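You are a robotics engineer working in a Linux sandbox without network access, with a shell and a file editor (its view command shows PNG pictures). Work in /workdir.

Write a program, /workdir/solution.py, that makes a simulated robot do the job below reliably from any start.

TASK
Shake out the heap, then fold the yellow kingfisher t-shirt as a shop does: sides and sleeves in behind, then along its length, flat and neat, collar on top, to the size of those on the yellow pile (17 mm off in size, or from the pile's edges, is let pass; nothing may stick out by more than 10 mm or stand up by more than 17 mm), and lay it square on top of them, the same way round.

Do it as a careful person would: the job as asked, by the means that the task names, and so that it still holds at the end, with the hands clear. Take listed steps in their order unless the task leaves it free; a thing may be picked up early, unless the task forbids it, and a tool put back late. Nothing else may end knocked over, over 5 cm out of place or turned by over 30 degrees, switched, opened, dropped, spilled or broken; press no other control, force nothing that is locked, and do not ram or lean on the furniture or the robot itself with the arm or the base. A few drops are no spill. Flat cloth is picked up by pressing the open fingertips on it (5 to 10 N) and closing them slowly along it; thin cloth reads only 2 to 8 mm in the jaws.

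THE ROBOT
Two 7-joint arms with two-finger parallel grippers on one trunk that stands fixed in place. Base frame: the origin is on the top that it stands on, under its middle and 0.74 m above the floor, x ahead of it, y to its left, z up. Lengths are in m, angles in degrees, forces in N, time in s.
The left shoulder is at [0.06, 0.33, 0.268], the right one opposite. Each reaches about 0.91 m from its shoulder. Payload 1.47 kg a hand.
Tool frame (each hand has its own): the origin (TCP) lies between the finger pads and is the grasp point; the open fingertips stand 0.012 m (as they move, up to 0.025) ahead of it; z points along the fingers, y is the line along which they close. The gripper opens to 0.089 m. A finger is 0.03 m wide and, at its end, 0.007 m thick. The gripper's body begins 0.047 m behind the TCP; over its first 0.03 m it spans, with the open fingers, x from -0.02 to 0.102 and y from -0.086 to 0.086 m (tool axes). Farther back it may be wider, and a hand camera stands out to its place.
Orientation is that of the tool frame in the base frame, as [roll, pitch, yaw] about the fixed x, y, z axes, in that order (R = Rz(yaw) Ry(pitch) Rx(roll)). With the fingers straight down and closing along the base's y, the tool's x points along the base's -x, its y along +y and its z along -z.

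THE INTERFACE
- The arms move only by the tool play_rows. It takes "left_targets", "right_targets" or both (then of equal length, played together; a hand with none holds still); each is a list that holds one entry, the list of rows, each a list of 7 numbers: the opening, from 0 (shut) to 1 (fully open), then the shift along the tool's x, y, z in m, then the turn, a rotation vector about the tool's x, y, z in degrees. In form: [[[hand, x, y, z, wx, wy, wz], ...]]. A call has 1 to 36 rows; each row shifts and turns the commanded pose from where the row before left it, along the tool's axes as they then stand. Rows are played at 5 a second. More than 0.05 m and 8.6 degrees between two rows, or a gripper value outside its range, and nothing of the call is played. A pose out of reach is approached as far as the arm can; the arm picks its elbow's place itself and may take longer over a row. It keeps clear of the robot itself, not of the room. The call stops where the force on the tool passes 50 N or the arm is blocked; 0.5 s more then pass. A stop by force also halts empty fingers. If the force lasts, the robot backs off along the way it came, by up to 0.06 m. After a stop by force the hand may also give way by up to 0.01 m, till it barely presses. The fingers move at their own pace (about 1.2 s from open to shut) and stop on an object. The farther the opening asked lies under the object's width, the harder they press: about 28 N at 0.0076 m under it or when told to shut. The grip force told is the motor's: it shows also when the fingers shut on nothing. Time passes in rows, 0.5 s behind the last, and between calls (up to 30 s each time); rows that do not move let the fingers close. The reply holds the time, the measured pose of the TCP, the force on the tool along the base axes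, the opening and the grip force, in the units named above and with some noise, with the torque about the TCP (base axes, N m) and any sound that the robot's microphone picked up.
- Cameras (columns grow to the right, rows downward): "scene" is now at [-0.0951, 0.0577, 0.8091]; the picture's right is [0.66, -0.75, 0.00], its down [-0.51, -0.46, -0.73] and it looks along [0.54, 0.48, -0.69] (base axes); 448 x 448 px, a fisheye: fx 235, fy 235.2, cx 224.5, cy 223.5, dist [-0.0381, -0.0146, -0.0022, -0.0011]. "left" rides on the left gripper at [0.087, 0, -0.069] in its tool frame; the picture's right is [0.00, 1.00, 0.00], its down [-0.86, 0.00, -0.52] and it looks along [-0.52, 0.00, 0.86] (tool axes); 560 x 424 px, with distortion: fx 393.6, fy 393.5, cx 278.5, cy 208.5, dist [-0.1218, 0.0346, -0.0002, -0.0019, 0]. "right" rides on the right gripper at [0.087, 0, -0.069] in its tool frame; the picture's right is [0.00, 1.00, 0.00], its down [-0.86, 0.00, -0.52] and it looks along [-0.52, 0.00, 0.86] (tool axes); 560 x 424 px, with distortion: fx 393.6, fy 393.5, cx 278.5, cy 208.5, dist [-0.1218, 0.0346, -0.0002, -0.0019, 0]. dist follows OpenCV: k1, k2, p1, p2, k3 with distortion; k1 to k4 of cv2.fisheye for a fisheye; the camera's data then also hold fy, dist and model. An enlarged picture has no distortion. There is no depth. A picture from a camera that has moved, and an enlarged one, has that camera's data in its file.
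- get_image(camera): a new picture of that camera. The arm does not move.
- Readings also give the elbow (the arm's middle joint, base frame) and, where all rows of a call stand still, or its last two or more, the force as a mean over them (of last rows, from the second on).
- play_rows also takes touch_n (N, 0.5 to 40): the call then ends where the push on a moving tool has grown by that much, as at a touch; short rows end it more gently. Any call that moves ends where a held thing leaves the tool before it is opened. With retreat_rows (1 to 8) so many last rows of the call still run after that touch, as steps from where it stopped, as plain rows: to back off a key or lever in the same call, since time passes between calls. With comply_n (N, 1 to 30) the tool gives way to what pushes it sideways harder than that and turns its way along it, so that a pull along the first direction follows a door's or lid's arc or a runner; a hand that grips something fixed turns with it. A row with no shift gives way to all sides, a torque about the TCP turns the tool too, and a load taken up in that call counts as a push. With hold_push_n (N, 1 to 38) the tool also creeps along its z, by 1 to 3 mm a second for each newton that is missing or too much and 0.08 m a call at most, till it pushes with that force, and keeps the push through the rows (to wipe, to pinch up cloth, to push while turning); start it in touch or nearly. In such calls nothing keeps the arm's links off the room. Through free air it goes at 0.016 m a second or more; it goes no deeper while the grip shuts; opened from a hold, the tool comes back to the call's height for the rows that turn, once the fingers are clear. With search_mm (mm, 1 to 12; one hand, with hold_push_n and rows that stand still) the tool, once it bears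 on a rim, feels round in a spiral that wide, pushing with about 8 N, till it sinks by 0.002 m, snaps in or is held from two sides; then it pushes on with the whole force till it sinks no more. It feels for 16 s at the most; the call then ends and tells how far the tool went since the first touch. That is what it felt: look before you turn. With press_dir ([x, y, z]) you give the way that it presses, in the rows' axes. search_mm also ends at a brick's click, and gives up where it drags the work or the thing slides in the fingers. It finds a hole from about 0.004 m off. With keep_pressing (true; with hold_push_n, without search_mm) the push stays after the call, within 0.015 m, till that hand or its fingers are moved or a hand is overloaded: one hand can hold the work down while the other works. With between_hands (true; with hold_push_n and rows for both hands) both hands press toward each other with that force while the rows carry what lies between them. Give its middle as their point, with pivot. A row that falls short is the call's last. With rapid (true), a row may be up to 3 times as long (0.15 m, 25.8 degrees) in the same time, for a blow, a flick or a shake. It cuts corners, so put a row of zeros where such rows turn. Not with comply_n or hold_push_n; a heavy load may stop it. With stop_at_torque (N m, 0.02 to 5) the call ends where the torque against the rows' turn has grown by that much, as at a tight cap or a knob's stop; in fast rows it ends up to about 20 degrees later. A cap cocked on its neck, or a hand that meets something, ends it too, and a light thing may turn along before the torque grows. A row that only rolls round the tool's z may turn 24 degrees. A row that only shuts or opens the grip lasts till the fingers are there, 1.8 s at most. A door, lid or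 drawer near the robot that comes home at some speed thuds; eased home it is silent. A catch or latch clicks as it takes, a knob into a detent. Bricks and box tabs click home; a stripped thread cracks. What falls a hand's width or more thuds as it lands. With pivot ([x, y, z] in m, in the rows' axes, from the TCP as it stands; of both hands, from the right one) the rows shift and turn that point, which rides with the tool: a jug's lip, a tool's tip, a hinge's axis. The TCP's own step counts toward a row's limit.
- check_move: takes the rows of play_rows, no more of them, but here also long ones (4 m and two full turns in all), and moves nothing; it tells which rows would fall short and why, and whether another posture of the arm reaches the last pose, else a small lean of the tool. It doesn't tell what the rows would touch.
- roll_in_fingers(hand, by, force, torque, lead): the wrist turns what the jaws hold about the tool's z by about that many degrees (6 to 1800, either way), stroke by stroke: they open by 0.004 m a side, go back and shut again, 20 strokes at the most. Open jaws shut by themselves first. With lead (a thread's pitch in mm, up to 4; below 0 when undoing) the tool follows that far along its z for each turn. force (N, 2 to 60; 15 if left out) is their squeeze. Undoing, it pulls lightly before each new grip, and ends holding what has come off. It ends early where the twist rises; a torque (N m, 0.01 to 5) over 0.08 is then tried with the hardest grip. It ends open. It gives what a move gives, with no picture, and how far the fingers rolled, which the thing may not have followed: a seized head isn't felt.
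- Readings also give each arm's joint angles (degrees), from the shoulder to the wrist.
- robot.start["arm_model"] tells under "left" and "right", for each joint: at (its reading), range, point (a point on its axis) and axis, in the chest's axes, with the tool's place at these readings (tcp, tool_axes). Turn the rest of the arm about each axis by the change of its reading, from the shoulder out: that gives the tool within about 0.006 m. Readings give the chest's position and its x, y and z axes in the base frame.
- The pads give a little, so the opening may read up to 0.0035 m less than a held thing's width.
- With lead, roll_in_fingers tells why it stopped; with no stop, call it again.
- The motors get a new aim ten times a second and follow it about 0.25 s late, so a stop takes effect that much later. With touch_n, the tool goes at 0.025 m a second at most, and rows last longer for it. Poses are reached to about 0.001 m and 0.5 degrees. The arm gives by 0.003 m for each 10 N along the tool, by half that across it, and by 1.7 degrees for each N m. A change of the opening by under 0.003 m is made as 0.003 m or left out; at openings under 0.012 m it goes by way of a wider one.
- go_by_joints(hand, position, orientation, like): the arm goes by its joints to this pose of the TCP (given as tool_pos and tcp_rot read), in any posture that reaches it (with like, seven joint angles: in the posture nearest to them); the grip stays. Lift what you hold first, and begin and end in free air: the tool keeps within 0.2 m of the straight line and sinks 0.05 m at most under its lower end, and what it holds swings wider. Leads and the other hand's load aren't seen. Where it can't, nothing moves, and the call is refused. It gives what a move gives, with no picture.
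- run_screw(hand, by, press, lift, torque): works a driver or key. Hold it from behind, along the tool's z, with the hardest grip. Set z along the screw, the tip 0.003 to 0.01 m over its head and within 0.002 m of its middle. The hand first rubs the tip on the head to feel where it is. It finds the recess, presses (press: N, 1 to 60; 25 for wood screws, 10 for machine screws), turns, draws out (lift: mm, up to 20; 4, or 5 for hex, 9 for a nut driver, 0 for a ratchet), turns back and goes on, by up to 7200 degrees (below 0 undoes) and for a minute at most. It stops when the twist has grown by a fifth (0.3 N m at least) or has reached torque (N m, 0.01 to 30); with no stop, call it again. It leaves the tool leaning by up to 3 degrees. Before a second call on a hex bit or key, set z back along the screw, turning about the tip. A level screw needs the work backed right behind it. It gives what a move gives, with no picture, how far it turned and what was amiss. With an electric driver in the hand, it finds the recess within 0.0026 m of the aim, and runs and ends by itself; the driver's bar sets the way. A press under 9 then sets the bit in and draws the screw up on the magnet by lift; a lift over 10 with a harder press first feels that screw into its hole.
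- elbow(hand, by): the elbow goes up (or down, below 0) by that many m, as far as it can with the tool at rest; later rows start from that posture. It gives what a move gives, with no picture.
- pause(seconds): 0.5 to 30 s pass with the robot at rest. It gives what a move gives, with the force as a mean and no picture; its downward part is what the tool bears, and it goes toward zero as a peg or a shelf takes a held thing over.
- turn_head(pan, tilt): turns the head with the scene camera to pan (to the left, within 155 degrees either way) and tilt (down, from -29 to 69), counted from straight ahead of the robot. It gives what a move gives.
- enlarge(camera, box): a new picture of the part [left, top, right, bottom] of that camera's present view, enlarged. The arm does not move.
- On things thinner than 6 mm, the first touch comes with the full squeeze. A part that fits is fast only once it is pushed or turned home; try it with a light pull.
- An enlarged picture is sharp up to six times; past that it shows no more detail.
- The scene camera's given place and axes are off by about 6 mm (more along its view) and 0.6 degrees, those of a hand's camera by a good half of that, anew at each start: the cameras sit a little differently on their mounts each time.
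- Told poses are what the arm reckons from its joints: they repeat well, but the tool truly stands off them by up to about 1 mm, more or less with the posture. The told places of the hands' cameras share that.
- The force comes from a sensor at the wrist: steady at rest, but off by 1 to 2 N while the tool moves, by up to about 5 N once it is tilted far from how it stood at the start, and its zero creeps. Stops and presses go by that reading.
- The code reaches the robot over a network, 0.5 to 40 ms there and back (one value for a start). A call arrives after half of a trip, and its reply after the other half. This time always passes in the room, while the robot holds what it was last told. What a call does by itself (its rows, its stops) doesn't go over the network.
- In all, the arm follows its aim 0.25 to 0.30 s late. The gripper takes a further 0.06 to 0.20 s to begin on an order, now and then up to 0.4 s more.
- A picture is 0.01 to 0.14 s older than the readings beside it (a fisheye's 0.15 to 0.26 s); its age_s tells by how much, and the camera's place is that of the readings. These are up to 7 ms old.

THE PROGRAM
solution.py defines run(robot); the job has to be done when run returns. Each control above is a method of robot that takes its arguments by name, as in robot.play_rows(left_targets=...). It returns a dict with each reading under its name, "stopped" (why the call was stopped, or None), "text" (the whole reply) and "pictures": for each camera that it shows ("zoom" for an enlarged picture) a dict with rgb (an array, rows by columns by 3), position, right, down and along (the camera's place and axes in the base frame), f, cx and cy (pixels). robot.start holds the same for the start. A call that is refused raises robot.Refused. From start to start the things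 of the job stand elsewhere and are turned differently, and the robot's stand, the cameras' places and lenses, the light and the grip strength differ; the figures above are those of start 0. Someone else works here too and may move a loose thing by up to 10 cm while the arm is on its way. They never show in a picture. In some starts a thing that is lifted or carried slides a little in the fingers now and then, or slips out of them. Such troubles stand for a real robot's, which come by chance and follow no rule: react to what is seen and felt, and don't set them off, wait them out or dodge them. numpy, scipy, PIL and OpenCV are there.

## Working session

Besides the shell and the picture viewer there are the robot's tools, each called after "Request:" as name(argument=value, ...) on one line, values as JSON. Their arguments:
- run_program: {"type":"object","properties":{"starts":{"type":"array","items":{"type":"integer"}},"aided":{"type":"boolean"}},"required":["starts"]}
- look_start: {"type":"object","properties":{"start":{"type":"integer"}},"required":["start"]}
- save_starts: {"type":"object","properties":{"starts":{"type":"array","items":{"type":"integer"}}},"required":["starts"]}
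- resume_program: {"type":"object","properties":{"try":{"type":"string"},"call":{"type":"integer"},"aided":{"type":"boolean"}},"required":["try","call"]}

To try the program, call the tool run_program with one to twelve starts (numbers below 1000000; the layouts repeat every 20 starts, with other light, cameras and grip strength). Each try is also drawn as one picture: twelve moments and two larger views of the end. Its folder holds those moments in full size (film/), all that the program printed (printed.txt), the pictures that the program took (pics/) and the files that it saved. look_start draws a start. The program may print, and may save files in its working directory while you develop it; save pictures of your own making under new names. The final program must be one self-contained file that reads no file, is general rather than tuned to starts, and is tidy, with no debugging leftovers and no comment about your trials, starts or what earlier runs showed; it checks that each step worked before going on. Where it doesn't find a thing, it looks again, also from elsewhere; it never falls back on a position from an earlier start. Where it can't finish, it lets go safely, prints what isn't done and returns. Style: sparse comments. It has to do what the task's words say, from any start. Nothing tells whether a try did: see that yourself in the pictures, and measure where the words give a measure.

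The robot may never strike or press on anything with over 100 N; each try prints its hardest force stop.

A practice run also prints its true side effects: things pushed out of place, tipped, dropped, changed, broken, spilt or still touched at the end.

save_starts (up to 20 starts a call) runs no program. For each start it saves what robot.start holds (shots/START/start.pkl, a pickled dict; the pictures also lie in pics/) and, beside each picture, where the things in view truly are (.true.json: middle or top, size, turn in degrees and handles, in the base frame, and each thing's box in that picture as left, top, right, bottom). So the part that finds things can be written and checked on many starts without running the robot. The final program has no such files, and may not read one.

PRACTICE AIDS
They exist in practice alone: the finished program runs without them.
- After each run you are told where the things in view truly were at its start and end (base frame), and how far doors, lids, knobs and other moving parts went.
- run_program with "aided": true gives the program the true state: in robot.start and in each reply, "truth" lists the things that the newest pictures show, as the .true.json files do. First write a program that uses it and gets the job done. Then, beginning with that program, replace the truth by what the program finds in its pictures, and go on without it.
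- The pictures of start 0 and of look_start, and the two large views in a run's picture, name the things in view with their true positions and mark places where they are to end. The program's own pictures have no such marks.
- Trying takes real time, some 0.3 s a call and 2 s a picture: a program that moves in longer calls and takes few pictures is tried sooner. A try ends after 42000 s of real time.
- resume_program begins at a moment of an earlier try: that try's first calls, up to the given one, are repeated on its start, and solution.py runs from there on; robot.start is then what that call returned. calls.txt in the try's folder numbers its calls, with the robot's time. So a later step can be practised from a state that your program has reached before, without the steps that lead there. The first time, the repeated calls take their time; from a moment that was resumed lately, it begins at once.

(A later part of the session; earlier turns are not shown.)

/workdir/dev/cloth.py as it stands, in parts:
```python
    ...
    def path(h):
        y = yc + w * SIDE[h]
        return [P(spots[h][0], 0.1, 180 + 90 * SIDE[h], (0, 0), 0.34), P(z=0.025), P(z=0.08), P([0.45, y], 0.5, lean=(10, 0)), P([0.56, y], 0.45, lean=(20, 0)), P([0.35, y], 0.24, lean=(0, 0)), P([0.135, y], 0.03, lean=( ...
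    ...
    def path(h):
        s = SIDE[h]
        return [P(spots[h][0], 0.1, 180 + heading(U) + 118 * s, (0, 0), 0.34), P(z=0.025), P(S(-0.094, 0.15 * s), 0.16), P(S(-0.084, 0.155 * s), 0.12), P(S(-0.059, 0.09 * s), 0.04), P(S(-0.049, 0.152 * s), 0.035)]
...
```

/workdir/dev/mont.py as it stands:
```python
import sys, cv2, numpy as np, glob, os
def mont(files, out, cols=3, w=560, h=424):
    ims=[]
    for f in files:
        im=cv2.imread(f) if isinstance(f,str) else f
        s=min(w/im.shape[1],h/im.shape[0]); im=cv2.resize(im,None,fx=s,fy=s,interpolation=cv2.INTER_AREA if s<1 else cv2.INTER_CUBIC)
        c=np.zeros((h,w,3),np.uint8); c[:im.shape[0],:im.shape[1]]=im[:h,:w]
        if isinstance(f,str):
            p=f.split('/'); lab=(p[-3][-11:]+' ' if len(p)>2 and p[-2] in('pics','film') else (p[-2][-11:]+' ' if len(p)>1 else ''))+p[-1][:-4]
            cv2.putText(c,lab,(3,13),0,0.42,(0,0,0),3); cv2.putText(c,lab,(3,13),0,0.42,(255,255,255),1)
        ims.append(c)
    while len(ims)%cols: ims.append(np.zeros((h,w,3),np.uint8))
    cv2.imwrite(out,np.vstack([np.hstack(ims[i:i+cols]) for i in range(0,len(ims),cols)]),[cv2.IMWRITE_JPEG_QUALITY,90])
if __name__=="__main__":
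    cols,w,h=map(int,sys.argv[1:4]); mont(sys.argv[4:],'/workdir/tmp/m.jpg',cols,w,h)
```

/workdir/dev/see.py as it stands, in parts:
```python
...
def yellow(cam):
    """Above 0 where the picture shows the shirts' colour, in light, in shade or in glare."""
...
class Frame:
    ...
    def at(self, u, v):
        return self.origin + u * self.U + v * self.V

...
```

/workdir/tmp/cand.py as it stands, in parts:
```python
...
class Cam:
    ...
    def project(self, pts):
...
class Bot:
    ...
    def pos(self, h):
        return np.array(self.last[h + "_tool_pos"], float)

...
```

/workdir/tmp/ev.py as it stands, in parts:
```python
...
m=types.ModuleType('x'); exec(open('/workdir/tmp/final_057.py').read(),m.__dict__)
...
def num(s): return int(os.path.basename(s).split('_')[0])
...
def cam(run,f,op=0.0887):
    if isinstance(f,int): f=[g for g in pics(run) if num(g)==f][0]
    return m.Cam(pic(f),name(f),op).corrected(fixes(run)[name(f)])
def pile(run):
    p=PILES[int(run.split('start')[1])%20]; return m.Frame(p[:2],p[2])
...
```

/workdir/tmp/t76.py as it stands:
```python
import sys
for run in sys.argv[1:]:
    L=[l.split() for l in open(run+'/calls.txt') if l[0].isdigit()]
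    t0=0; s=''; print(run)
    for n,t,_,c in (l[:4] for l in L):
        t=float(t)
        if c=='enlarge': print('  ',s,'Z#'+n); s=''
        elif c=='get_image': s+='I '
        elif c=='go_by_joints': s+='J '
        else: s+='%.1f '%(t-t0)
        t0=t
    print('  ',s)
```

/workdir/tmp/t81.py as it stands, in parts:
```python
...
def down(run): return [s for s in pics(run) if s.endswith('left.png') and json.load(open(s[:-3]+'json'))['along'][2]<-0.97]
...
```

Request:
run_program(starts=[1300,1302,1304,1306,1307,1308,1310,1312,1313,1314,1316,1319])

```text
start 1300: the program ran to its end; ended at 402 s after 213 calls; force stops 0; side effects: none; picture: runs/073_start1300/film.png
truly, at the start (base frame, m): yellow kingfisher t-shirt middle [0.281, 0.093, 0.032], its own corners (two of the hem, then the upper outer ends) [[0.285, 0.014, 0.001], [0.276, 0.086, 0.001], [0.379, 0.142, 0.001], [0.204, 0.038, 0.001]], the middle of its top edge [0.303, 0.177, 0.005], 21% lying open; folded yellow t-shirt middle [0.368, 0.393, 0.043], turned 86.0 degrees; folded yellow t-shirt middle [0.358, 0.394, 0.022], turned 84.0 degrees; shirt ware board middle [0.363, 0.389, 0.006], turned 85.0 degrees
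truly, at the end (base frame, m): yellow kingfisher t-shirt middle [0.38, 0.391, 0.065], its own corners (two of the hem, then the upper outer ends) [[0.3, 0.383, 0.06], [0.294, 0.416, 0.062], [0.392, 0.339, 0.062], [0.353, 0.455, 0.072]], the middle of its top edge [0.26, 0.409, 0.055], 27% lying open; folded yellow t-shirt middle [0.368, 0.393, 0.043], turned 86.0 degrees; folded yellow t-shirt middle [0.358, 0.394, 0.022], turned 84.0 degrees; shirt ware board middle [0.363, 0.389, 0.006], turned 85.0 degrees

start 1302: the program ran to its end; ended at 393 s after 218 calls; force stops 0; side effects: none; picture: runs/073_start1302/film.png
truly, at the start (base frame, m): yellow kingfisher t-shirt middle [0.281, 0.093, 0.032], its own corners (two of the hem, then the upper outer ends) [[0.285, 0.014, 0.001], [0.276, 0.086, 0.001], [0.379, 0.142, 0.001], [0.204, 0.038, 0.001]], the middle of its top edge [0.303, 0.177, 0.005], 21% lying open; folded yellow t-shirt middle [0.366, 0.402, 0.043], turned 95.0 degrees; folded yellow t-shirt middle [0.354, 0.394, 0.022], turned 93.0 degrees; shirt ware board middle [0.361, 0.397, 0.006], turned 94.0 degrees
truly, at the end (base frame, m): yellow kingfisher t-shirt middle [0.382, 0.401, 0.065], its own corners (two of the hem, then the upper outer ends) [[0.296, 0.393, 0.059], [0.278, 0.431, 0.06], [0.433, 0.379, 0.064], [0.353, 0.464, 0.075]], the middle of its top edge [0.264, 0.395, 0.056], 27% lying open; folded yellow t-shirt middle [0.366, 0.402, 0.043], turned 95.0 degrees; folded yellow t-shirt middle [0.354, 0.394, 0.022], turned 93.0 degrees; shirt ware board middle [0.361, 0.397, 0.006], turned 94.0 degrees

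start 1304: the program ran to its end; ended at 424 s after 225 calls; force stops 0; side effects: none; picture: runs/073_start1304/film.png
truly, at the start (base frame, m): yellow kingfisher t-shirt middle [0.299, 0.087, 0.032], its own corners (two of the hem, then the upper outer ends) [[0.295, 0.166, 0.001], [0.304, 0.094, 0.001], [0.201, 0.038, 0.001], [0.376, 0.142, 0.001]], the middle of its top edge [0.277, 0.003, 0.005], 20% lying open; folded yellow t-shirt middle [0.34, 0.399, 0.043], turned 84.0 degrees; folded yellow t-shirt middle [0.33, 0.401, 0.022], turned 82.0 degrees; shirt ware board middle [0.334, 0.395, 0.006], turned 83.0 degrees
truly, at the end (base frame, m): yellow kingfisher t-shirt middle [0.352, 0.398, 0.065], its own corners (two of the hem, then the upper outer ends) [[0.249, 0.394, 0.058], [0.249, 0.429, 0.067], [0.361, 0.414, 0.069], [0.344, 0.457, 0.074]], the middle of its top edge [0.234, 0.401, 0.063], 27% lying open; folded yellow t-shirt middle [0.34, 0.399, 0.043], turned 84.0 degrees; folded yellow t-shirt middle [0.33, 0.401, 0.022], turned 82.0 degrees; shirt ware board middle [0.334, 0.395, 0.006], turned 83.0 degrees

start 1306: the program ran to its end; ended at 864 s after 460 calls; force stops 0; side effects: none; picture: runs/073_start1306/film.png
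truly, at the start (base frame, m): yellow kingfisher t-shirt middle [0.281, 0.093, 0.032], its own corners (two of the hem, then the upper outer ends) [[0.285, 0.014, 0.001], [0.276, 0.086, 0.001], [0.379, 0.142, 0.001], [0.204, 0.038, 0.001]], the middle of its top edge [0.303, 0.177, 0.005], 21% lying open; folded yellow t-shirt middle [0.358, 0.394, 0.043], turned 86.0 degrees; folded yellow t-shirt middle [0.348, 0.394, 0.022], turned 84.0 degrees; shirt ware board middle [0.352, 0.39, 0.006], turned 85.0 degrees
truly, at the end (base frame, m): yellow kingfisher t-shirt middle [0.372, 0.387, 0.064], its own corners (two of the hem, then the upper outer ends) [[0.285, 0.385, 0.06], [0.277, 0.436, 0.06], [0.398, 0.356, 0.058], [0.348, 0.375, 0.073]], the middle of its top edge [0.256, 0.412, 0.061], 28% lying open; folded yellow t-shirt middle [0.358, 0.394, 0.043], turned 87.0 degrees; folded yellow t-shirt middle [0.348, 0.394, 0.022], turned 84.0 degrees; shirt ware board middle [0.352, 0.39, 0.006], turned 85.0 degrees
Not done: the shirt is not square with the pile's edges

start 1307: the program ran to its end; ended at 500 s after 261 calls; force stops 0; side effects: none; picture: runs/073_start1307/film.png
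truly, at the start (base frame, m): yellow kingfisher t-shirt middle [0.299, 0.087, 0.032], its own corners (two of the hem, then the upper outer ends) [[0.295, 0.166, 0.001], [0.304, 0.094, 0.001], [0.201, 0.038, 0.001], [0.376, 0.142, 0.001]], the middle of its top edge [0.277, 0.003, 0.005], 20% lying open; folded yellow t-shirt middle [0.362, 0.412, 0.043], turned 90.0 degrees; folded yellow t-shirt middle [0.352, 0.409, 0.022], turned 88.0 degrees; shirt ware board middle [0.357, 0.407, 0.006], turned 89.0 degrees
truly, at the end (base frame, m): yellow kingfisher t-shirt middle [0.383, 0.405, 0.065], its own corners (two of the hem, then the upper outer ends) [[0.291, 0.406, 0.06], [0.265, 0.437, 0.064], [0.419, 0.372, 0.066], [0.367, 0.447, 0.077]], the middle of its top edge [0.27, 0.416, 0.062], 26% lying open; folded yellow t-shirt middle [0.362, 0.412, 0.043], turned 90.0 degrees; folded yellow t-shirt middle [0.352, 0.409, 0.022], turned 88.0 degrees; shirt ware board middle [0.357, 0.407, 0.006], turned 89.0 degrees

start 1308: the program ran to its end; ended at 393 s after 211 calls; force stops 0; side effects: none; picture: runs/073_start1308/film.png
truly, at the start (base frame, m): yellow kingfisher t-shirt middle [0.281, 0.093, 0.032], its own corners (two of the hem, then the upper outer ends) [[0.285, 0.014, 0.001], [0.276, 0.086, 0.001], [0.379, 0.142, 0.001], [0.204, 0.038, 0.001]], the middle of its top edge [0.303, 0.177, 0.005], 21% lying open; folded yellow t-shirt middle [0.351, 0.397, 0.043], turned 87.0 degrees; folded yellow t-shirt middle [0.341, 0.397, 0.022], turned 84.0 degrees; shirt ware board middle [0.345, 0.393, 0.006], turned 86.0 degrees
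truly, at the end (base frame, m): yellow kingfisher t-shirt middle [0.367, 0.399, 0.064], its own corners (two of the hem, then the upper outer ends) [[0.284, 0.398, 0.065], [0.273, 0.422, 0.065], [0.404, 0.357, 0.062], [0.331, 0.459, 0.069]], the middle of its top edge [0.247, 0.41, 0.055], 27% lying open; folded yellow t-shirt middle [0.351, 0.397, 0.043], turned 87.0 degrees; folded yellow t-shirt middle [0.341, 0.397, 0.022], turned 84.0 degrees; shirt ware board middle [0.345, 0.393, 0.006], turned 86.0 degrees

start 1310: the program ran to its end; ended at 424 s after 227 calls; force stops 0; side effects: none; picture: runs/073_start1310/film.png
truly, at the start (base frame, m): yellow kingfisher t-shirt middle [0.299, 0.087, 0.032], its own corners (two of the hem, then the upper outer ends) [[0.295, 0.166, 0.001], [0.304, 0.094, 0.001], [0.201, 0.038, 0.001], [0.376, 0.142, 0.001]], the middle of its top edge [0.277, 0.003, 0.005], 20% lying open; folded yellow t-shirt middle [0.334, 0.391, 0.043], turned 84.0 degrees; folded yellow t-shirt middle [0.324, 0.394, 0.022], turned 82.0 degrees; shirt ware board middle [0.328, 0.387, 0.006], turned 83.0 degrees
truly, at the end (base frame, m): yellow kingfisher t-shirt middle [0.354, 0.384, 0.065], its own corners (two of the hem, then the upper outer ends) [[0.27, 0.386, 0.057], [0.261, 0.431, 0.057], [0.366, 0.344, 0.063], [0.357, 0.45, 0.072]], the middle of its top edge [0.233, 0.394, 0.055], 27% lying open; folded yellow t-shirt middle [0.334, 0.391, 0.043], turned 84.0 degrees; folded yellow t-shirt middle [0.324, 0.394, 0.022], turned 82.0 degrees; shirt ware board middle [0.328, 0.387, 0.006], turned 83.0 degrees

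start 1312: the program ran to its end; ended at 445 s after 228 calls; force stops 0; side effects: none; picture: runs/073_start1312/film.png
truly, at the start (base frame, m): yellow kingfisher t-shirt middle [0.299, 0.087, 0.032], its own corners (two of the hem, then the upper outer ends) [[0.295, 0.166, 0.001], [0.304, 0.094, 0.001], [0.201, 0.038, 0.001], [0.376, 0.142, 0.001]], the middle of its top edge [0.277, 0.003, 0.005], 20% lying open; folded yellow t-shirt middle [0.358, 0.388, 0.043], turned 88.0 degrees; folded yellow t-shirt middle [0.348, 0.387, 0.022], turned 85.0 degrees; shirt ware board middle [0.353, 0.384, 0.006], turned 87.0 degrees
truly, at the end (base frame, m): yellow kingfisher t-shirt middle [0.375, 0.389, 0.064], its own corners (two of the hem, then the upper outer ends) [[0.307, 0.389, 0.061], [0.266, 0.444, 0.058], [0.394, 0.372, 0.06], [0.38, 0.438, 0.07]], the middle of its top edge [0.249, 0.397, 0.055], 29% lying open; folded yellow t-shirt middle [0.358, 0.389, 0.043], turned 88.0 degrees; folded yellow t-shirt middle [0.348, 0.387, 0.022], turned 86.0 degrees; shirt ware board middle [0.353, 0.384, 0.006], turned 87.0 degrees

start 1313: the program ran to its end; ended at 424 s after 224 calls; force stops 0; side effects: none; picture: runs/073_start1313/film.png
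truly, at the start (base frame, m): yellow kingfisher t-shirt middle [0.299, 0.087, 0.032], its own corners (two of the hem, then the upper outer ends) [[0.295, 0.166, 0.001], [0.304, 0.094, 0.001], [0.201, 0.038, 0.001], [0.376, 0.142, 0.001]], the middle of its top edge [0.277, 0.003, 0.005], 20% lying open; folded yellow t-shirt middle [0.338, 0.424, 0.043], turned 94.0 degrees; folded yellow t-shirt middle [0.326, 0.418, 0.022], turned 91.0 degrees; shirt ware board middle [0.333, 0.419, 0.006], turned 93.0 degrees
truly, at the end (base frame, m): yellow kingfisher t-shirt middle [0.353, 0.429, 0.064], its own corners (two of the hem, then the upper outer ends) [[0.265, 0.415, 0.066], [0.253, 0.442, 0.065], [0.357, 0.386, 0.067], [0.338, 0.495, 0.069]], the middle of its top edge [0.235, 0.416, 0.055], 26% lying open; folded yellow t-shirt middle [0.338, 0.424, 0.043], turned 94.0 degrees; folded yellow t-shirt middle [0.326, 0.418, 0.022], turned 91.0 degrees; shirt ware board middle [0.333, 0.419, 0.006], turned 93.0 degrees

start 1314: the program ran to its end; ended at 389 s after 208 calls; force stops 0; side effects: none; picture: runs/073_start1314/film.png
truly, at the start (base frame, m): yellow kingfisher t-shirt middle [0.281, 0.093, 0.032], its own corners (two of the hem, then the upper outer ends) [[0.285, 0.014, 0.001], [0.276, 0.086, 0.001], [0.379, 0.142, 0.001], [0.204, 0.038, 0.001]], the middle of its top edge [0.303, 0.177, 0.005], 21% lying open; folded yellow t-shirt middle [0.337, 0.412, 0.043], turned 81.0 degrees; folded yellow t-shirt middle [0.327, 0.415, 0.022], turned 78.0 degrees; shirt ware board middle [0.331, 0.408, 0.006], turned 79.0 degrees
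truly, at the end (base frame, m): yellow kingfisher t-shirt middle [0.351, 0.409, 0.064], its own corners (two of the hem, then the upper outer ends) [[0.273, 0.417, 0.06], [0.258, 0.462, 0.06], [0.368, 0.369, 0.062], [0.336, 0.478, 0.074]], the middle of its top edge [0.228, 0.435, 0.055], 27% lying open; folded yellow t-shirt middle [0.337, 0.412, 0.043], turned 81.0 degrees; folded yellow t-shirt middle [0.327, 0.415, 0.022], turned 78.0 degrees; shirt ware board middle [0.331, 0.408, 0.006], turned 79.0 degrees

start 1316: the program ran to its end; ended at 1027 s after 544 calls; force stops 1, the hardest at 70 N; side effects: none; picture: runs/073_start1316/film.png
truly, at the start (base frame, m): yellow kingfisher t-shirt middle [0.281, 0.093, 0.032], its own corners (two of the hem, then the upper outer ends) [[0.285, 0.014, 0.001], [0.276, 0.086, 0.001], [0.379, 0.142, 0.001], [0.204, 0.038, 0.001]], the middle of its top edge [0.303, 0.177, 0.005], 21% lying open; folded yellow t-shirt middle [0.35, 0.413, 0.043], turned 83.0 degrees; folded yellow t-shirt middle [0.34, 0.417, 0.022], turned 81.0 degrees; shirt ware board middle [0.344, 0.409, 0.006], turned 82.0 degrees
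truly, at the end (base frame, m): yellow kingfisher t-shirt middle [0.365, 0.419, 0.064], its own corners (two of the hem, then the upper outer ends) [[0.241, 0.39, 0.066], [0.259, 0.441, 0.061], [0.389, 0.371, 0.062], [0.354, 0.479, 0.069]], the middle of its top edge [0.257, 0.422, 0.062], 26% lying open; folded yellow t-shirt middle [0.349, 0.414, 0.043], turned 83.0 degrees; folded yellow t-shirt middle [0.34, 0.417, 0.022], turned 81.0 degrees; shirt ware board middle [0.344, 0.409, 0.006], turned 82.0 degrees

start 1319: the program ran to its end; ended at 383 s after 208 calls; force stops 0; side effects: none; picture: runs/073_start1319/film.png
truly, at the start (base frame, m): yellow kingfisher t-shirt middle [0.281, 0.093, 0.032], its own corners (two of the hem, then the upper outer ends) [[0.285, 0.014, 0.001], [0.276, 0.086, 0.001], [0.379, 0.142, 0.001], [0.204, 0.038, 0.001]], the middle of its top edge [0.303, 0.177, 0.005], 21% lying open; folded yellow t-shirt middle [0.339, 0.413, 0.043], turned 91.0 degrees; folded yellow t-shirt middle [0.329, 0.409, 0.022], turned 88.0 degrees; shirt ware board middle [0.334, 0.408, 0.006], turned 89.0 degrees
truly, at the end (base frame, m): yellow kingfisher t-shirt middle [0.362, 0.412, 0.064], its own corners (two of the hem, then the upper outer ends) [[0.276, 0.41, 0.064], [0.261, 0.438, 0.061], [0.373, 0.384, 0.059], [0.376, 0.469, 0.072]], the middle of its top edge [0.24, 0.407, 0.055], 28% lying open; folded yellow t-shirt middle [0.339, 0.413, 0.043], turned 91.0 degrees; folded yellow t-shirt middle [0.329, 0.409, 0.022], turned 88.0 degrees; shirt ware board middle [0.334, 0.408, 0.006], turned 89.0 degrees
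```

```bash
cd /workdir && python3 tmp/ev.py runs/073_*; python3 tmp/t76.py runs/073_start1306 runs/073_start1316; cat tmp/t71.py; sed -n 20,80p tmp/ev.py
```

```text
073_start1300 pic 246 u -120  113 v  -88   90 W 179 L 233 [172, 173, 174, 176, 176] 
073_start1302 pic 250 u -114  114 v  -97   93 W 190 L 228 [176, 181, 188, 186, 184] 
073_start1304 pic 257 u -120  111 v  -96   92 W 188 L 231 [175, 182, 185, 185, 179] 
073_start1306 pic 503 u -143  134 v -108  112 W 220 L 276 [186, 195, 205, 219, 213] Not done: the shirt is not square with the pile's edges
073_start1307 pic 298 u -105  121 v -103   87 W 190 L 226 [174, 180, 184, 183, 183] 
073_start1308 pic 244 u -116  117 v  -89   96 W 185 L 233 [172, 175, 179, 181, 180] 
073_start1310 pic 261 u -116  119 v  -99   91 W 189 L 235 [173, 180, 185, 188, 184] 
073_start1312 pic 263 u -116  114 v  -97  101 W 198 L 230 [182, 187, 196, 197, 193] 
073_start1313 pic 255 u -114  117 v  -88   95 W 182 L 231 [174, 177, 180, 180, 176] 
073_start1314 pic 239 u -118  117 v  -92   90 W 182 L 235 [171, 174, 180, 181, 176] 
073_start1316 pic 586 u -114  116 v  -88  106 W 194 L 230 [177, 178, 184, 185, 182] 
073_start1319 pic 240 u -109  119 v -101   96 W 197 L 228 [176, 179, 190, 194, 188] 
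runs/073_start1306
   1.2 J J I  Z#5
    Z#6
   J I J I J J I J I J I J I J 1.5 0.7 0.7 0.7 0.8 0.7 0.9 0.7 0.7 0.7 0.8 0.7 0.7 0.8 1.2 J I  Z#38
   J I J J J 2.0  Z#45
   1.4 2.3 3.8 0.7 0.7 0.8 0.7 0.9 0.8 0.7 0.7 0.8 0.7 2.3  Z#60
   5.6 1.7 1.9 J J I  Z#67
   J J 1.9  Z#71
   1.4 2.3 3.2 2.4  Z#76
   4.8 1.9 2.0 J J I  Z#83
   J J 7.1 1.0 J J I  Z#91
   J J 1.3  Z#95
   1.4 2.3 3.1 2.7 1.9 7.8 3.9 1.1 J J I  Z#107
   J J 1.5  Z#111
   1.4 2.3 3.2 2.8 2.5 7.7 4.1 0.9 J J I  Z#123
   J J 1.9  Z#127
   1.4 2.4 1.5  Z#131
   4.3 3.2 1.9 J J I  Z#138
   J 8.5 2.3 1.0 J J I J I J 0.9 0.7 0.8 0.7 0.7 0.7 0.8 0.7 0.7 0.8 0.7 1.5 0.7 0.7 0.8 1.2 J I  Z#167
   J J 1.2  Z#171
   1.4 2.8 1.1 I I 2.7  Z#178
   4.1  Z#180
   4.4 5.4 2.7 J J 0.9 0.7 0.8 0.7 0.8 0.7 0.9 7.8 0.7 0.9 6.5 1.0 6.3 0.9 J 6.3 1.0 J 5.8 0.9 J 5.8 0.9 J I J I I J 0.9 0.8 0.7 0.7 0.8 4.0 7.8 1.7 1.5 1.2 J I  Z#227
   J I J J J 1.3  Z#234
   1.4 2.3 4.2 0.7 0.8 0.7 0.7 0.9 0.7 0.7 2.2  Z#246
   5.4 1.7 1.3 J J I  Z#253
   J I J J J 1.9  Z#260
   1.4 2.3 3.4 0.9 0.8 0.8 2.2  Z#268
   5.2 1.7 1.8 J J I  Z#275
   J I J J J 1.3  Z#282
   1.4 2.3 3.5 0.7 0.8 0.7 0.7 2.2  Z#291
   6.1 1.7 1.5 J J I  Z#298
   J J 1.1  Z#302
   1.4 2.9 3.4 2.5  Z#307
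   6.9 2.1 1.4 J J I  Z#314
   J J 1.2  Z#318
   2.0 2.3 5.0 2.4  Z#323
   4.8 2.0 2.7 J J I  Z#330
   J J 7.0 1.7 J J I  Z#338
   J J 1.3  Z#342
   1.4 3.0 3.0 2.7 1.7 7.8 3.9 0.9 J J I  Z#354
   J J 2.1  Z#358
   1.4 2.3 3.3 2.8 1.7 7.7 4.1 0.9 J J I  Z#370
   J J 1.2  Z#374
   1.4 2.4 1.1 1.1 1.7  Z#380
   4.4 3.1 1.1 J J I  Z#387
   J 7.7 2.5 0.9 J J I J I J 1.0 0.7 0.7 0.7 0.8 0.7 0.7 0.7 0.8 0.7 0.7 0.7 0.7 0.8 1.3 J I  Z#415
   J J 1.1  Z#419
   1.4 2.6 1.1 I I 2.8  Z#426
   4.8  Z#428
   3.7 5.6 2.1 J J 1.0 0.8 0.7 0.7 0.7 0.8 0.9 7.8 0.7 0.9 6.6 0.9 6.5 1.0 J 6.3 1.1 J 5.8 0.9 J 5.7 1.0 J I J I 
runs/073_start1316
   1.1 J J I  Z#5
    Z#6
   J I J I J J I J I J I J I J 1.1 0.9 0.7 0.8 0.7 0.7 0.8 0.7 0.8 0.7 0.7 1.3 J I  Z#35
   J I J J J 1.9  Z#42
   1.4 2.4 3.9 0.9 0.8 0.7 0.8 0.9 0.8 0.8 0.7 0.7 0.8 2.1  Z#57
   5.6 1.7 1.9 J J I  Z#64
   J J 2.0  Z#68
   1.4 2.3 3.2 2.5  Z#73
   4.8 2.1 2.7 J J I  Z#80
   J J 7.1 1.1 J J I  Z#88
   J J 2.1  Z#92
   1.4 2.4 2.9 2.7 2.0 7.7 4.1 1.1 J J I  Z#104
   J J 1.3  Z#108
   1.4 2.9 3.3 2.7 1.7 7.8 4.1 1.7 J J I  Z#120
   J J 1.3  Z#124
   1.5 2.3 1.2 1.1 2.3  Z#130
   4.0 2.8 1.9 J J I  Z#137
   J 8.6 2.3 1.0 J J I J I J 1.0 0.7 0.7 0.8 0.7 0.7 0.8 0.9 0.8 0.7 0.8 0.7 1.2 J I  Z#163
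   J J 1.2  Z#167
   1.4 1.6 1.6 1.5 I I 2.8  Z#175
   4.1  Z#177
   3.8 10.0 2.9 J J 0.9 1.5 0.8 0.7 0.8 0.9 7.8 0.7 0.9 6.6 0.9 6.0 0.9 J 6.1 1.0 J 5.7 1.0 J 5.8 0.9 J I J I I J 0.9 0.9 0.8 0.7 0.8 3.5 7.8 1.7 1.8 1.1 J I  Z#223
   J I J J J 1.2  Z#230
   1.4 3.1 3.5 0.8 0.7 0.8 0.8 0.7 0.8 0.7 0.8 0.7 2.2  Z#244
   5.4 1.5 1.9 J J I  Z#251
   J I J J J 1.2  Z#258
   2.2 2.3 4.8 0.7 2.3  Z#264
   5.7 1.7 1.5 J J I  Z#271
   J J 2.0  Z#275
   1.4 2.3 0.8 1.3 2.4 0.7 1.4 2.3 0.7 2.6 2.1 J J I  Z#290
   J I J J J 1.9  Z#297
   1.4 2.4 3.9 0.9 1.6 0.9 0.8 2.3  Z#306
   5.1 1.8 1.9 J J I  Z#313
   J I J J J 1.9  Z#320
   1.5 2.3 3.9 1.0 2.3  Z#326
   5.6 1.7 1.4 J J I  Z#333
   J I J J J 1.4  Z#340
   1.5 2.4 4.7 0.8 0.7 0.8 0.7 0.8 0.7 2.2  Z#351
   5.1 1.8 1.8 J J I  Z#358
   J I J J J 1.2  Z#365
   1.4 2.9 4.4 0.7 0.8 2.3  Z#372
   5.5 2.2 1.5 J J I  Z#379
   J I J J J 1.2  Z#386
   1.4 2.4 3.9 0.9 0.7 0.7 2.4  Z#394
   5.1 1.8 1.7 J J I  Z#401
   J J 2.0  Z#405
   1.4 2.3 3.2 2.4  Z#410
   4.7 2.1 2.8 J J I  Z#417
   J J 7.1 1.7 J J I  Z#425
   J J 2.1  Z#429
   1.4 2.4 2.9 2.7 2.6 8.5 4.0 0.9 J J I  Z#441
   J J 1.5  Z#445
   1.4 2.4 3.1 2.0 1.5 7.8 4.0 0.9 J J I  Z#457
   J J 1.1  Z#461
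   1.4 2.4 1.5  Z#465
   3.7 2.3 1.9 J J I  Z#472
   J 8.6 2.5 1.1 J J I J I J 1.7 0.7 0.8 0.7 0.8 0.7 0.7 0.8 0.7 0.8 0.9 0.7 0.7 1.3 J I  Z#499
   J J 1.1  Z#503
   1.5 2.3 1.7 I I 2.8  Z#510
   4.1  Z#512
   3.8 5.3 2.2 J J 0.9 0.7 0.8 0.7 0.8 0.7 0.9 7.8 0.9 0.9 6.2 1.0 5.9 1.0 J 5.7 1.0 J 5.8 0.9 J 5.8 0.9 J I J I 
import sys; sys.path.insert(0,'/workdir/tmp')
from ev import *
run=sys.argv[1].replace('runs/','').strip('/'); a,b=int(sys.argv[2]),int(sys.argv[3]); f=pile(run); ims=[]
for s in pics(run):
    if not a<=num(s)<=b: continue
    j=json.load(open(s[:-3]+'json'))
    if s.endswith('zoom.png') or (s.endswith('left.png') and j['along'][2]<-0.97 and abs(j['position'][1]-f.origin[1])<0.03):
        im=cv2.resize(cv2.imread(s),(220,220),interpolation=cv2.INTER_AREA); cv2.putText(im,str(num(s)),(4,18),0,0.6,(0,0,255),2); ims.append(im)
print(len(ims)); mont.mont(ims,'/workdir/tmp/m.jpg',8,220,220)
def plan(c,z,box=(40,620,200,800)):
    rgb,_=m.plan_view(c,c.rgb,z); return np.ascontiguousarray(rgb[box[0]:box[1],box[2]:box[3],::-1].astype(np.uint8)[::-1,::-1])
if __name__=='__main__':
    ims=[]
    for run in sys.argv[1:]:
        run=run.replace('runs/','').strip('/'); f=pile(run)
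        tops=[s for s in pics(run) if s.endswith('left.png') and json.load(open(s[:-3]+'json'))['along'][2]<-0.97 and abs(json.load(open(s[:-3]+'json'))['position'][1]-f.origin[1])<0.03]
        z=0.068; c=cam(run,tops[-1])
        o=[o for o in m.blobs(m.cloth_mask(c,z),0.01) if np.linalg.norm(o.mean(0)-f.origin)<0.1][0]
        uv=f.of(o); w=[round(1000*(m.edge_at(uv,1,u)-m.edge_at(uv,-1,u))) for u in (-0.075,-0.04,0,0.04,0.09)]
        print(run,'pic',num(tops[-1]),'u %4.0f %4.0f v %4.0f %4.0f W %3.0f L %3.0f %s'%(*(1000*np.r_[uv[:,0].min(),uv[:,0].max(),uv[:,1].min(),uv[:,1].max(),np.ptp(uv[:,1]),np.ptp(uv[:,0])]),w),open('/workdir/runs/%s/printed.txt'%run).read().strip())
        u,v=np.meshgrid(np.arange(0.15,-0.15,-0.0005),np.arange(0.14,-0.14,-0.0005),indexing='ij')
        pts=np.dstack([f.origin+u[...,None]*f.U+v[...,None]*f.V,np.full(u.shape,z)])
        im=np.ascontiguousarray(cv2.remap(c.rgb,c.project(pts).astype(np.float32),None,cv2.INTER_LINEAR)[:,:,::-1])
        cv2.rectangle(im,(280-189,300-229),(280+189,300+229),(0,0,255),1); cv2.putText(im,run,(4,24),0,0.8,(0,0,0),2)
        ims.append(im)
    mont.mont(ims,'/workdir/tmp/m.jpg',3 if len(ims)<=6 else 4,448,480)
```

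View /workdir/tmp/m.jpg

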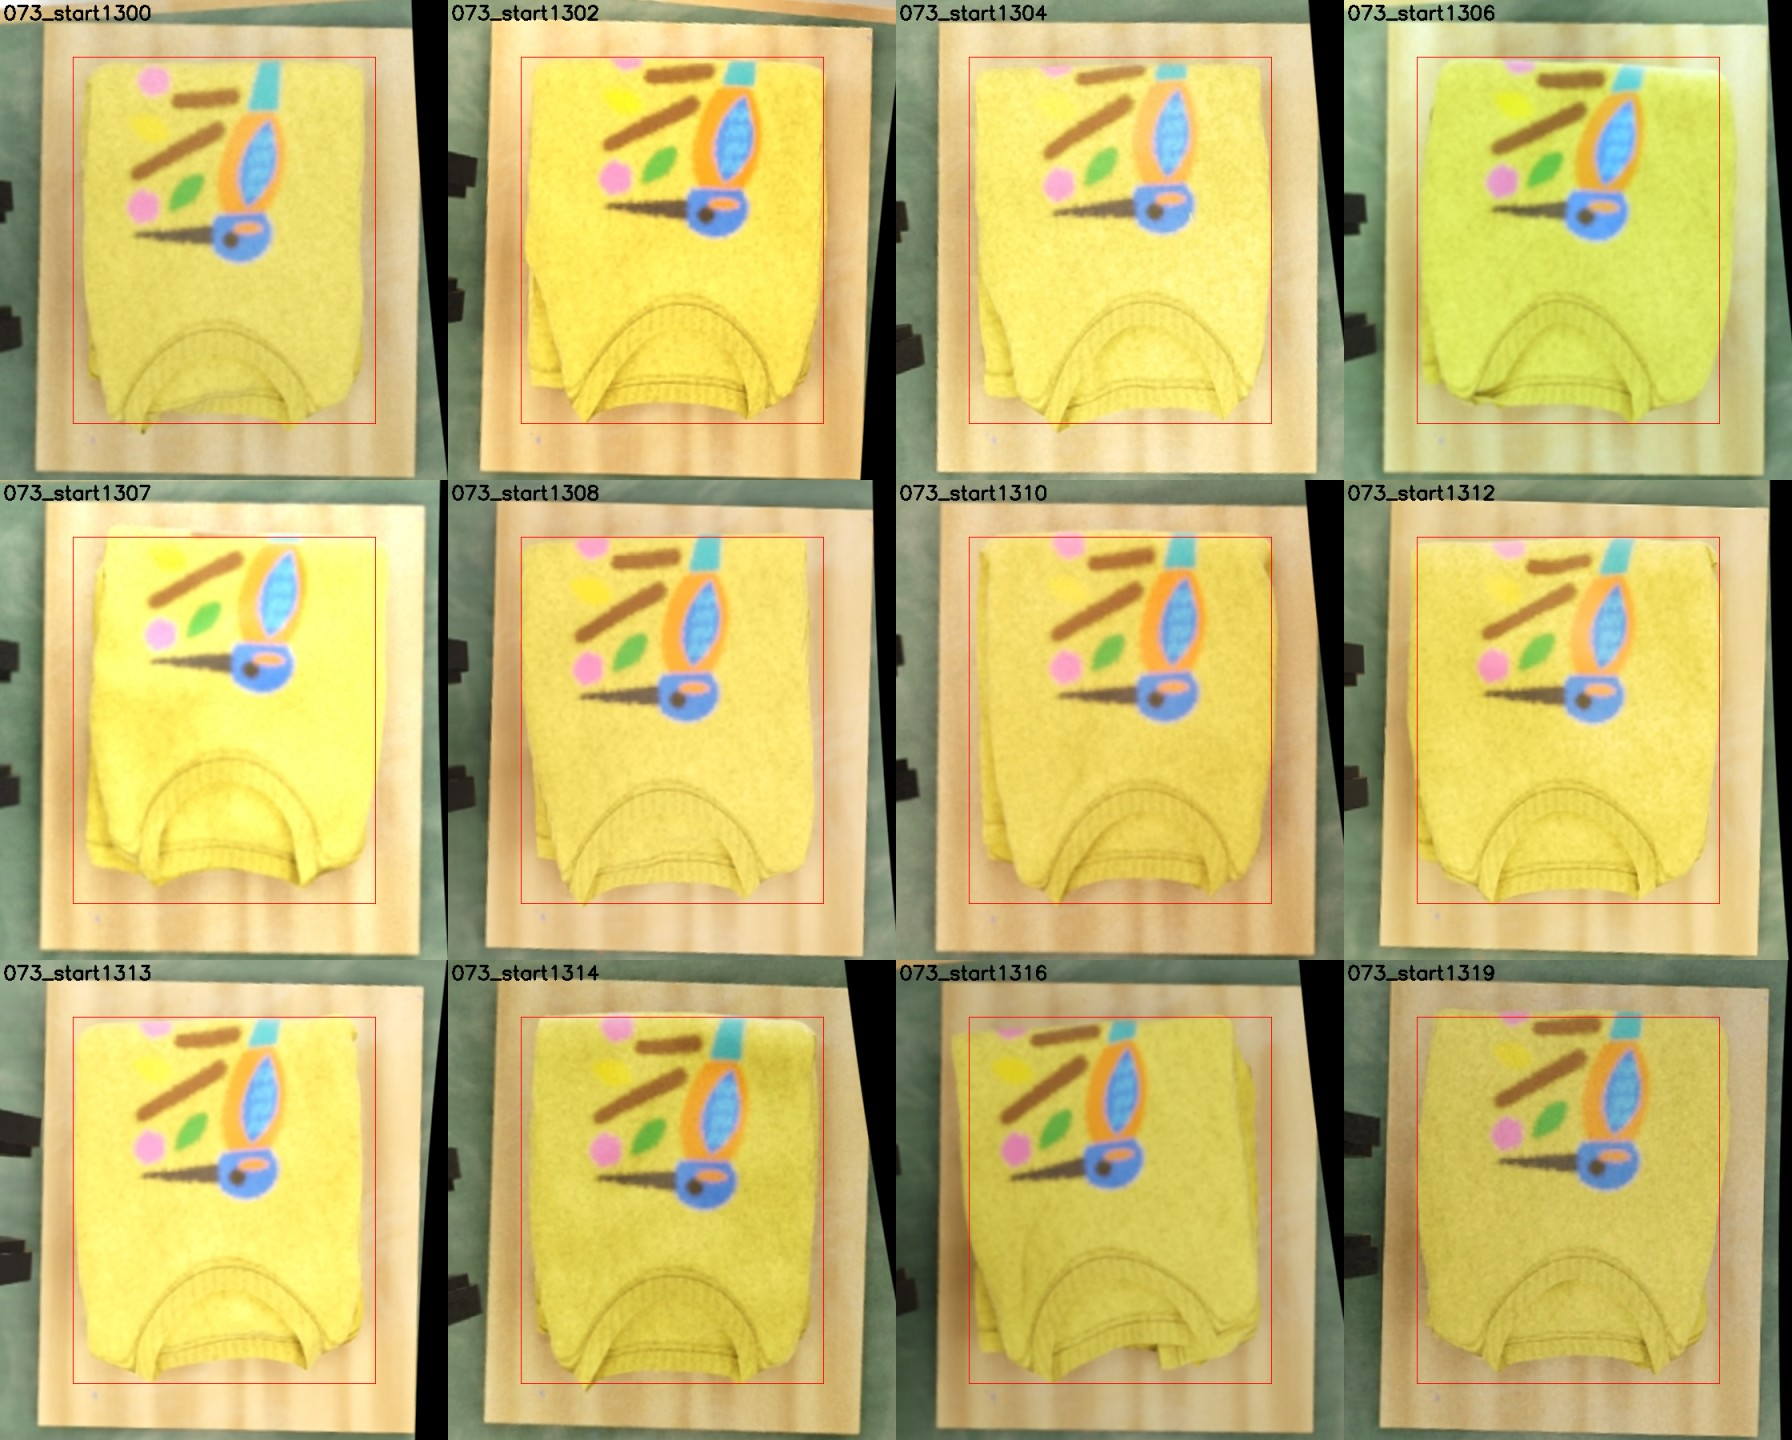

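```bash
cd /workdir && python3 tmp/t71.py 073_start1316 120 260 && cp tmp/m.jpg tmp/m1.jpg && python3 tmp/t71.py 073_start1316 440 600 && cp tmp/m.jpg tmp/m2.jpg && cat > tmp/t89.py <<'EOF'
import sys,time; sys.path.insert(0,'/workdir/tmp')
from t81 import *
run='073_start1306'; f=pile(run); ims=[]
for s in down(run):
    c=cam(run,s)
    if abs(c.pos[1]-f.origin[1])>0.03: continue
    r,g,b=np.moveaxis(cv2.GaussianBlur(c.rgb.astype(np.float32),(0,0),0.6),-1,0)
    depth=g-b-0.6*np.abs(r-g); purity=depth/(g+6); sure=(purity>0.42)&(depth>35)
    print(num(s),sure.sum(),np.percentile(depth[sure],70),np.median(purity[sure]))
    for nm,u,v,z in (('shirt',-0.04,0.05,0.06),('shirt',0.05,-0.07,0.06),('board',0,0.115,0.012),('board',0,-0.125,0.012),('board',0.14,0,0.012),('board',-0.14,0,0.012),('board',-0.14,0.04,0.012)):
        x,y=c.project([*f.at(u,v),z]).round().astype(int); print('   ',nm,c.rgb[y-2:y+3,x-2:x+3].mean((0,1)).round(),depth[y,x].round(),purity[y,x].round(2))
    im=c.rgb[:,:,::-1].copy(); mk=(m.yellow(c)>0).astype(np.uint8); cv2.drawContours(im,cv2.findContours(mk,cv2.RETR_LIST,cv2.CHAIN_APPROX_NONE)[0],-1,(0,0,255),1); cv2.putText(im,str(num(s)),(4,24),0,0.8,(0,0,0),2); ims.append(im)
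mont.mont(ims,'/workdir/tmp/m.jpg',3,560,424)
EOF
python3 tmp/t89.py
```

```text
13
18
21 28763 128.00891 0.5815248
    shirt [207. 217.  84.] 127.0 0.57
    shirt [207. 217.  85.] 126.0 0.57
    board [186. 176. 113.] 56.0 0.31
    board [198. 202. 154.] 45.0 0.21
    board [175. 169. 124.] 40.0 0.23
    board [195. 198. 146.] 50.0 0.25
    board [185. 180. 125.] 53.0 0.28
174 28261 140.10345 0.58401996
    shirt [226. 237.  90.] 140.0 0.58
    shirt [226. 236.  91.] 139.0 0.57
    board [204. 191. 122.] 62.0 0.31
    board [218. 222. 168.] 50.0 0.22
    board [191. 183. 134.] 45.0 0.24
    board [214. 216. 160.] 54.0 0.25
    board [203. 198. 137.] 58.0 0.29
245 32090 117.85429 0.54129696
    shirt [204. 215.  92.] 116.0 0.53
    shirt [202. 213.  93.] 113.0 0.51
    board [183. 169. 105.] 57.0 0.32
    board [196. 199. 150.] 47.0 0.23
    board [172. 163. 119.] 38.0 0.23
    board [193. 195. 142.] 51.0 0.26
    board [184. 179. 124.] 52.0 0.28
437 28217 132.98886 0.5859655
    shirt [212. 222.  84.] 133.0 0.58
    shirt [214. 224.  87.] 131.0 0.57
    board [190. 177. 111.] 58.0 0.32
    board [206. 211. 160.] 48.0 0.22
    board [182. 174. 127.] 42.0 0.23
    board [202. 205. 151.] 52.0 0.25
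    board [192. 187. 129.] 56.0 0.29
503 33566 129.30255 0.54343784
    shirt [219. 229.  93.] 130.0 0.56
    shirt [218. 228.  94.] 128.0 0.55
    board [198. 182. 111.] 63.0 0.33
    board [215. 218. 163.] 52.0 0.23
    board [189. 181. 131.] 45.0 0.24
    board [212. 215. 156.] 57.0 0.26
    board [202. 196. 135.] 59.0 0.29
```

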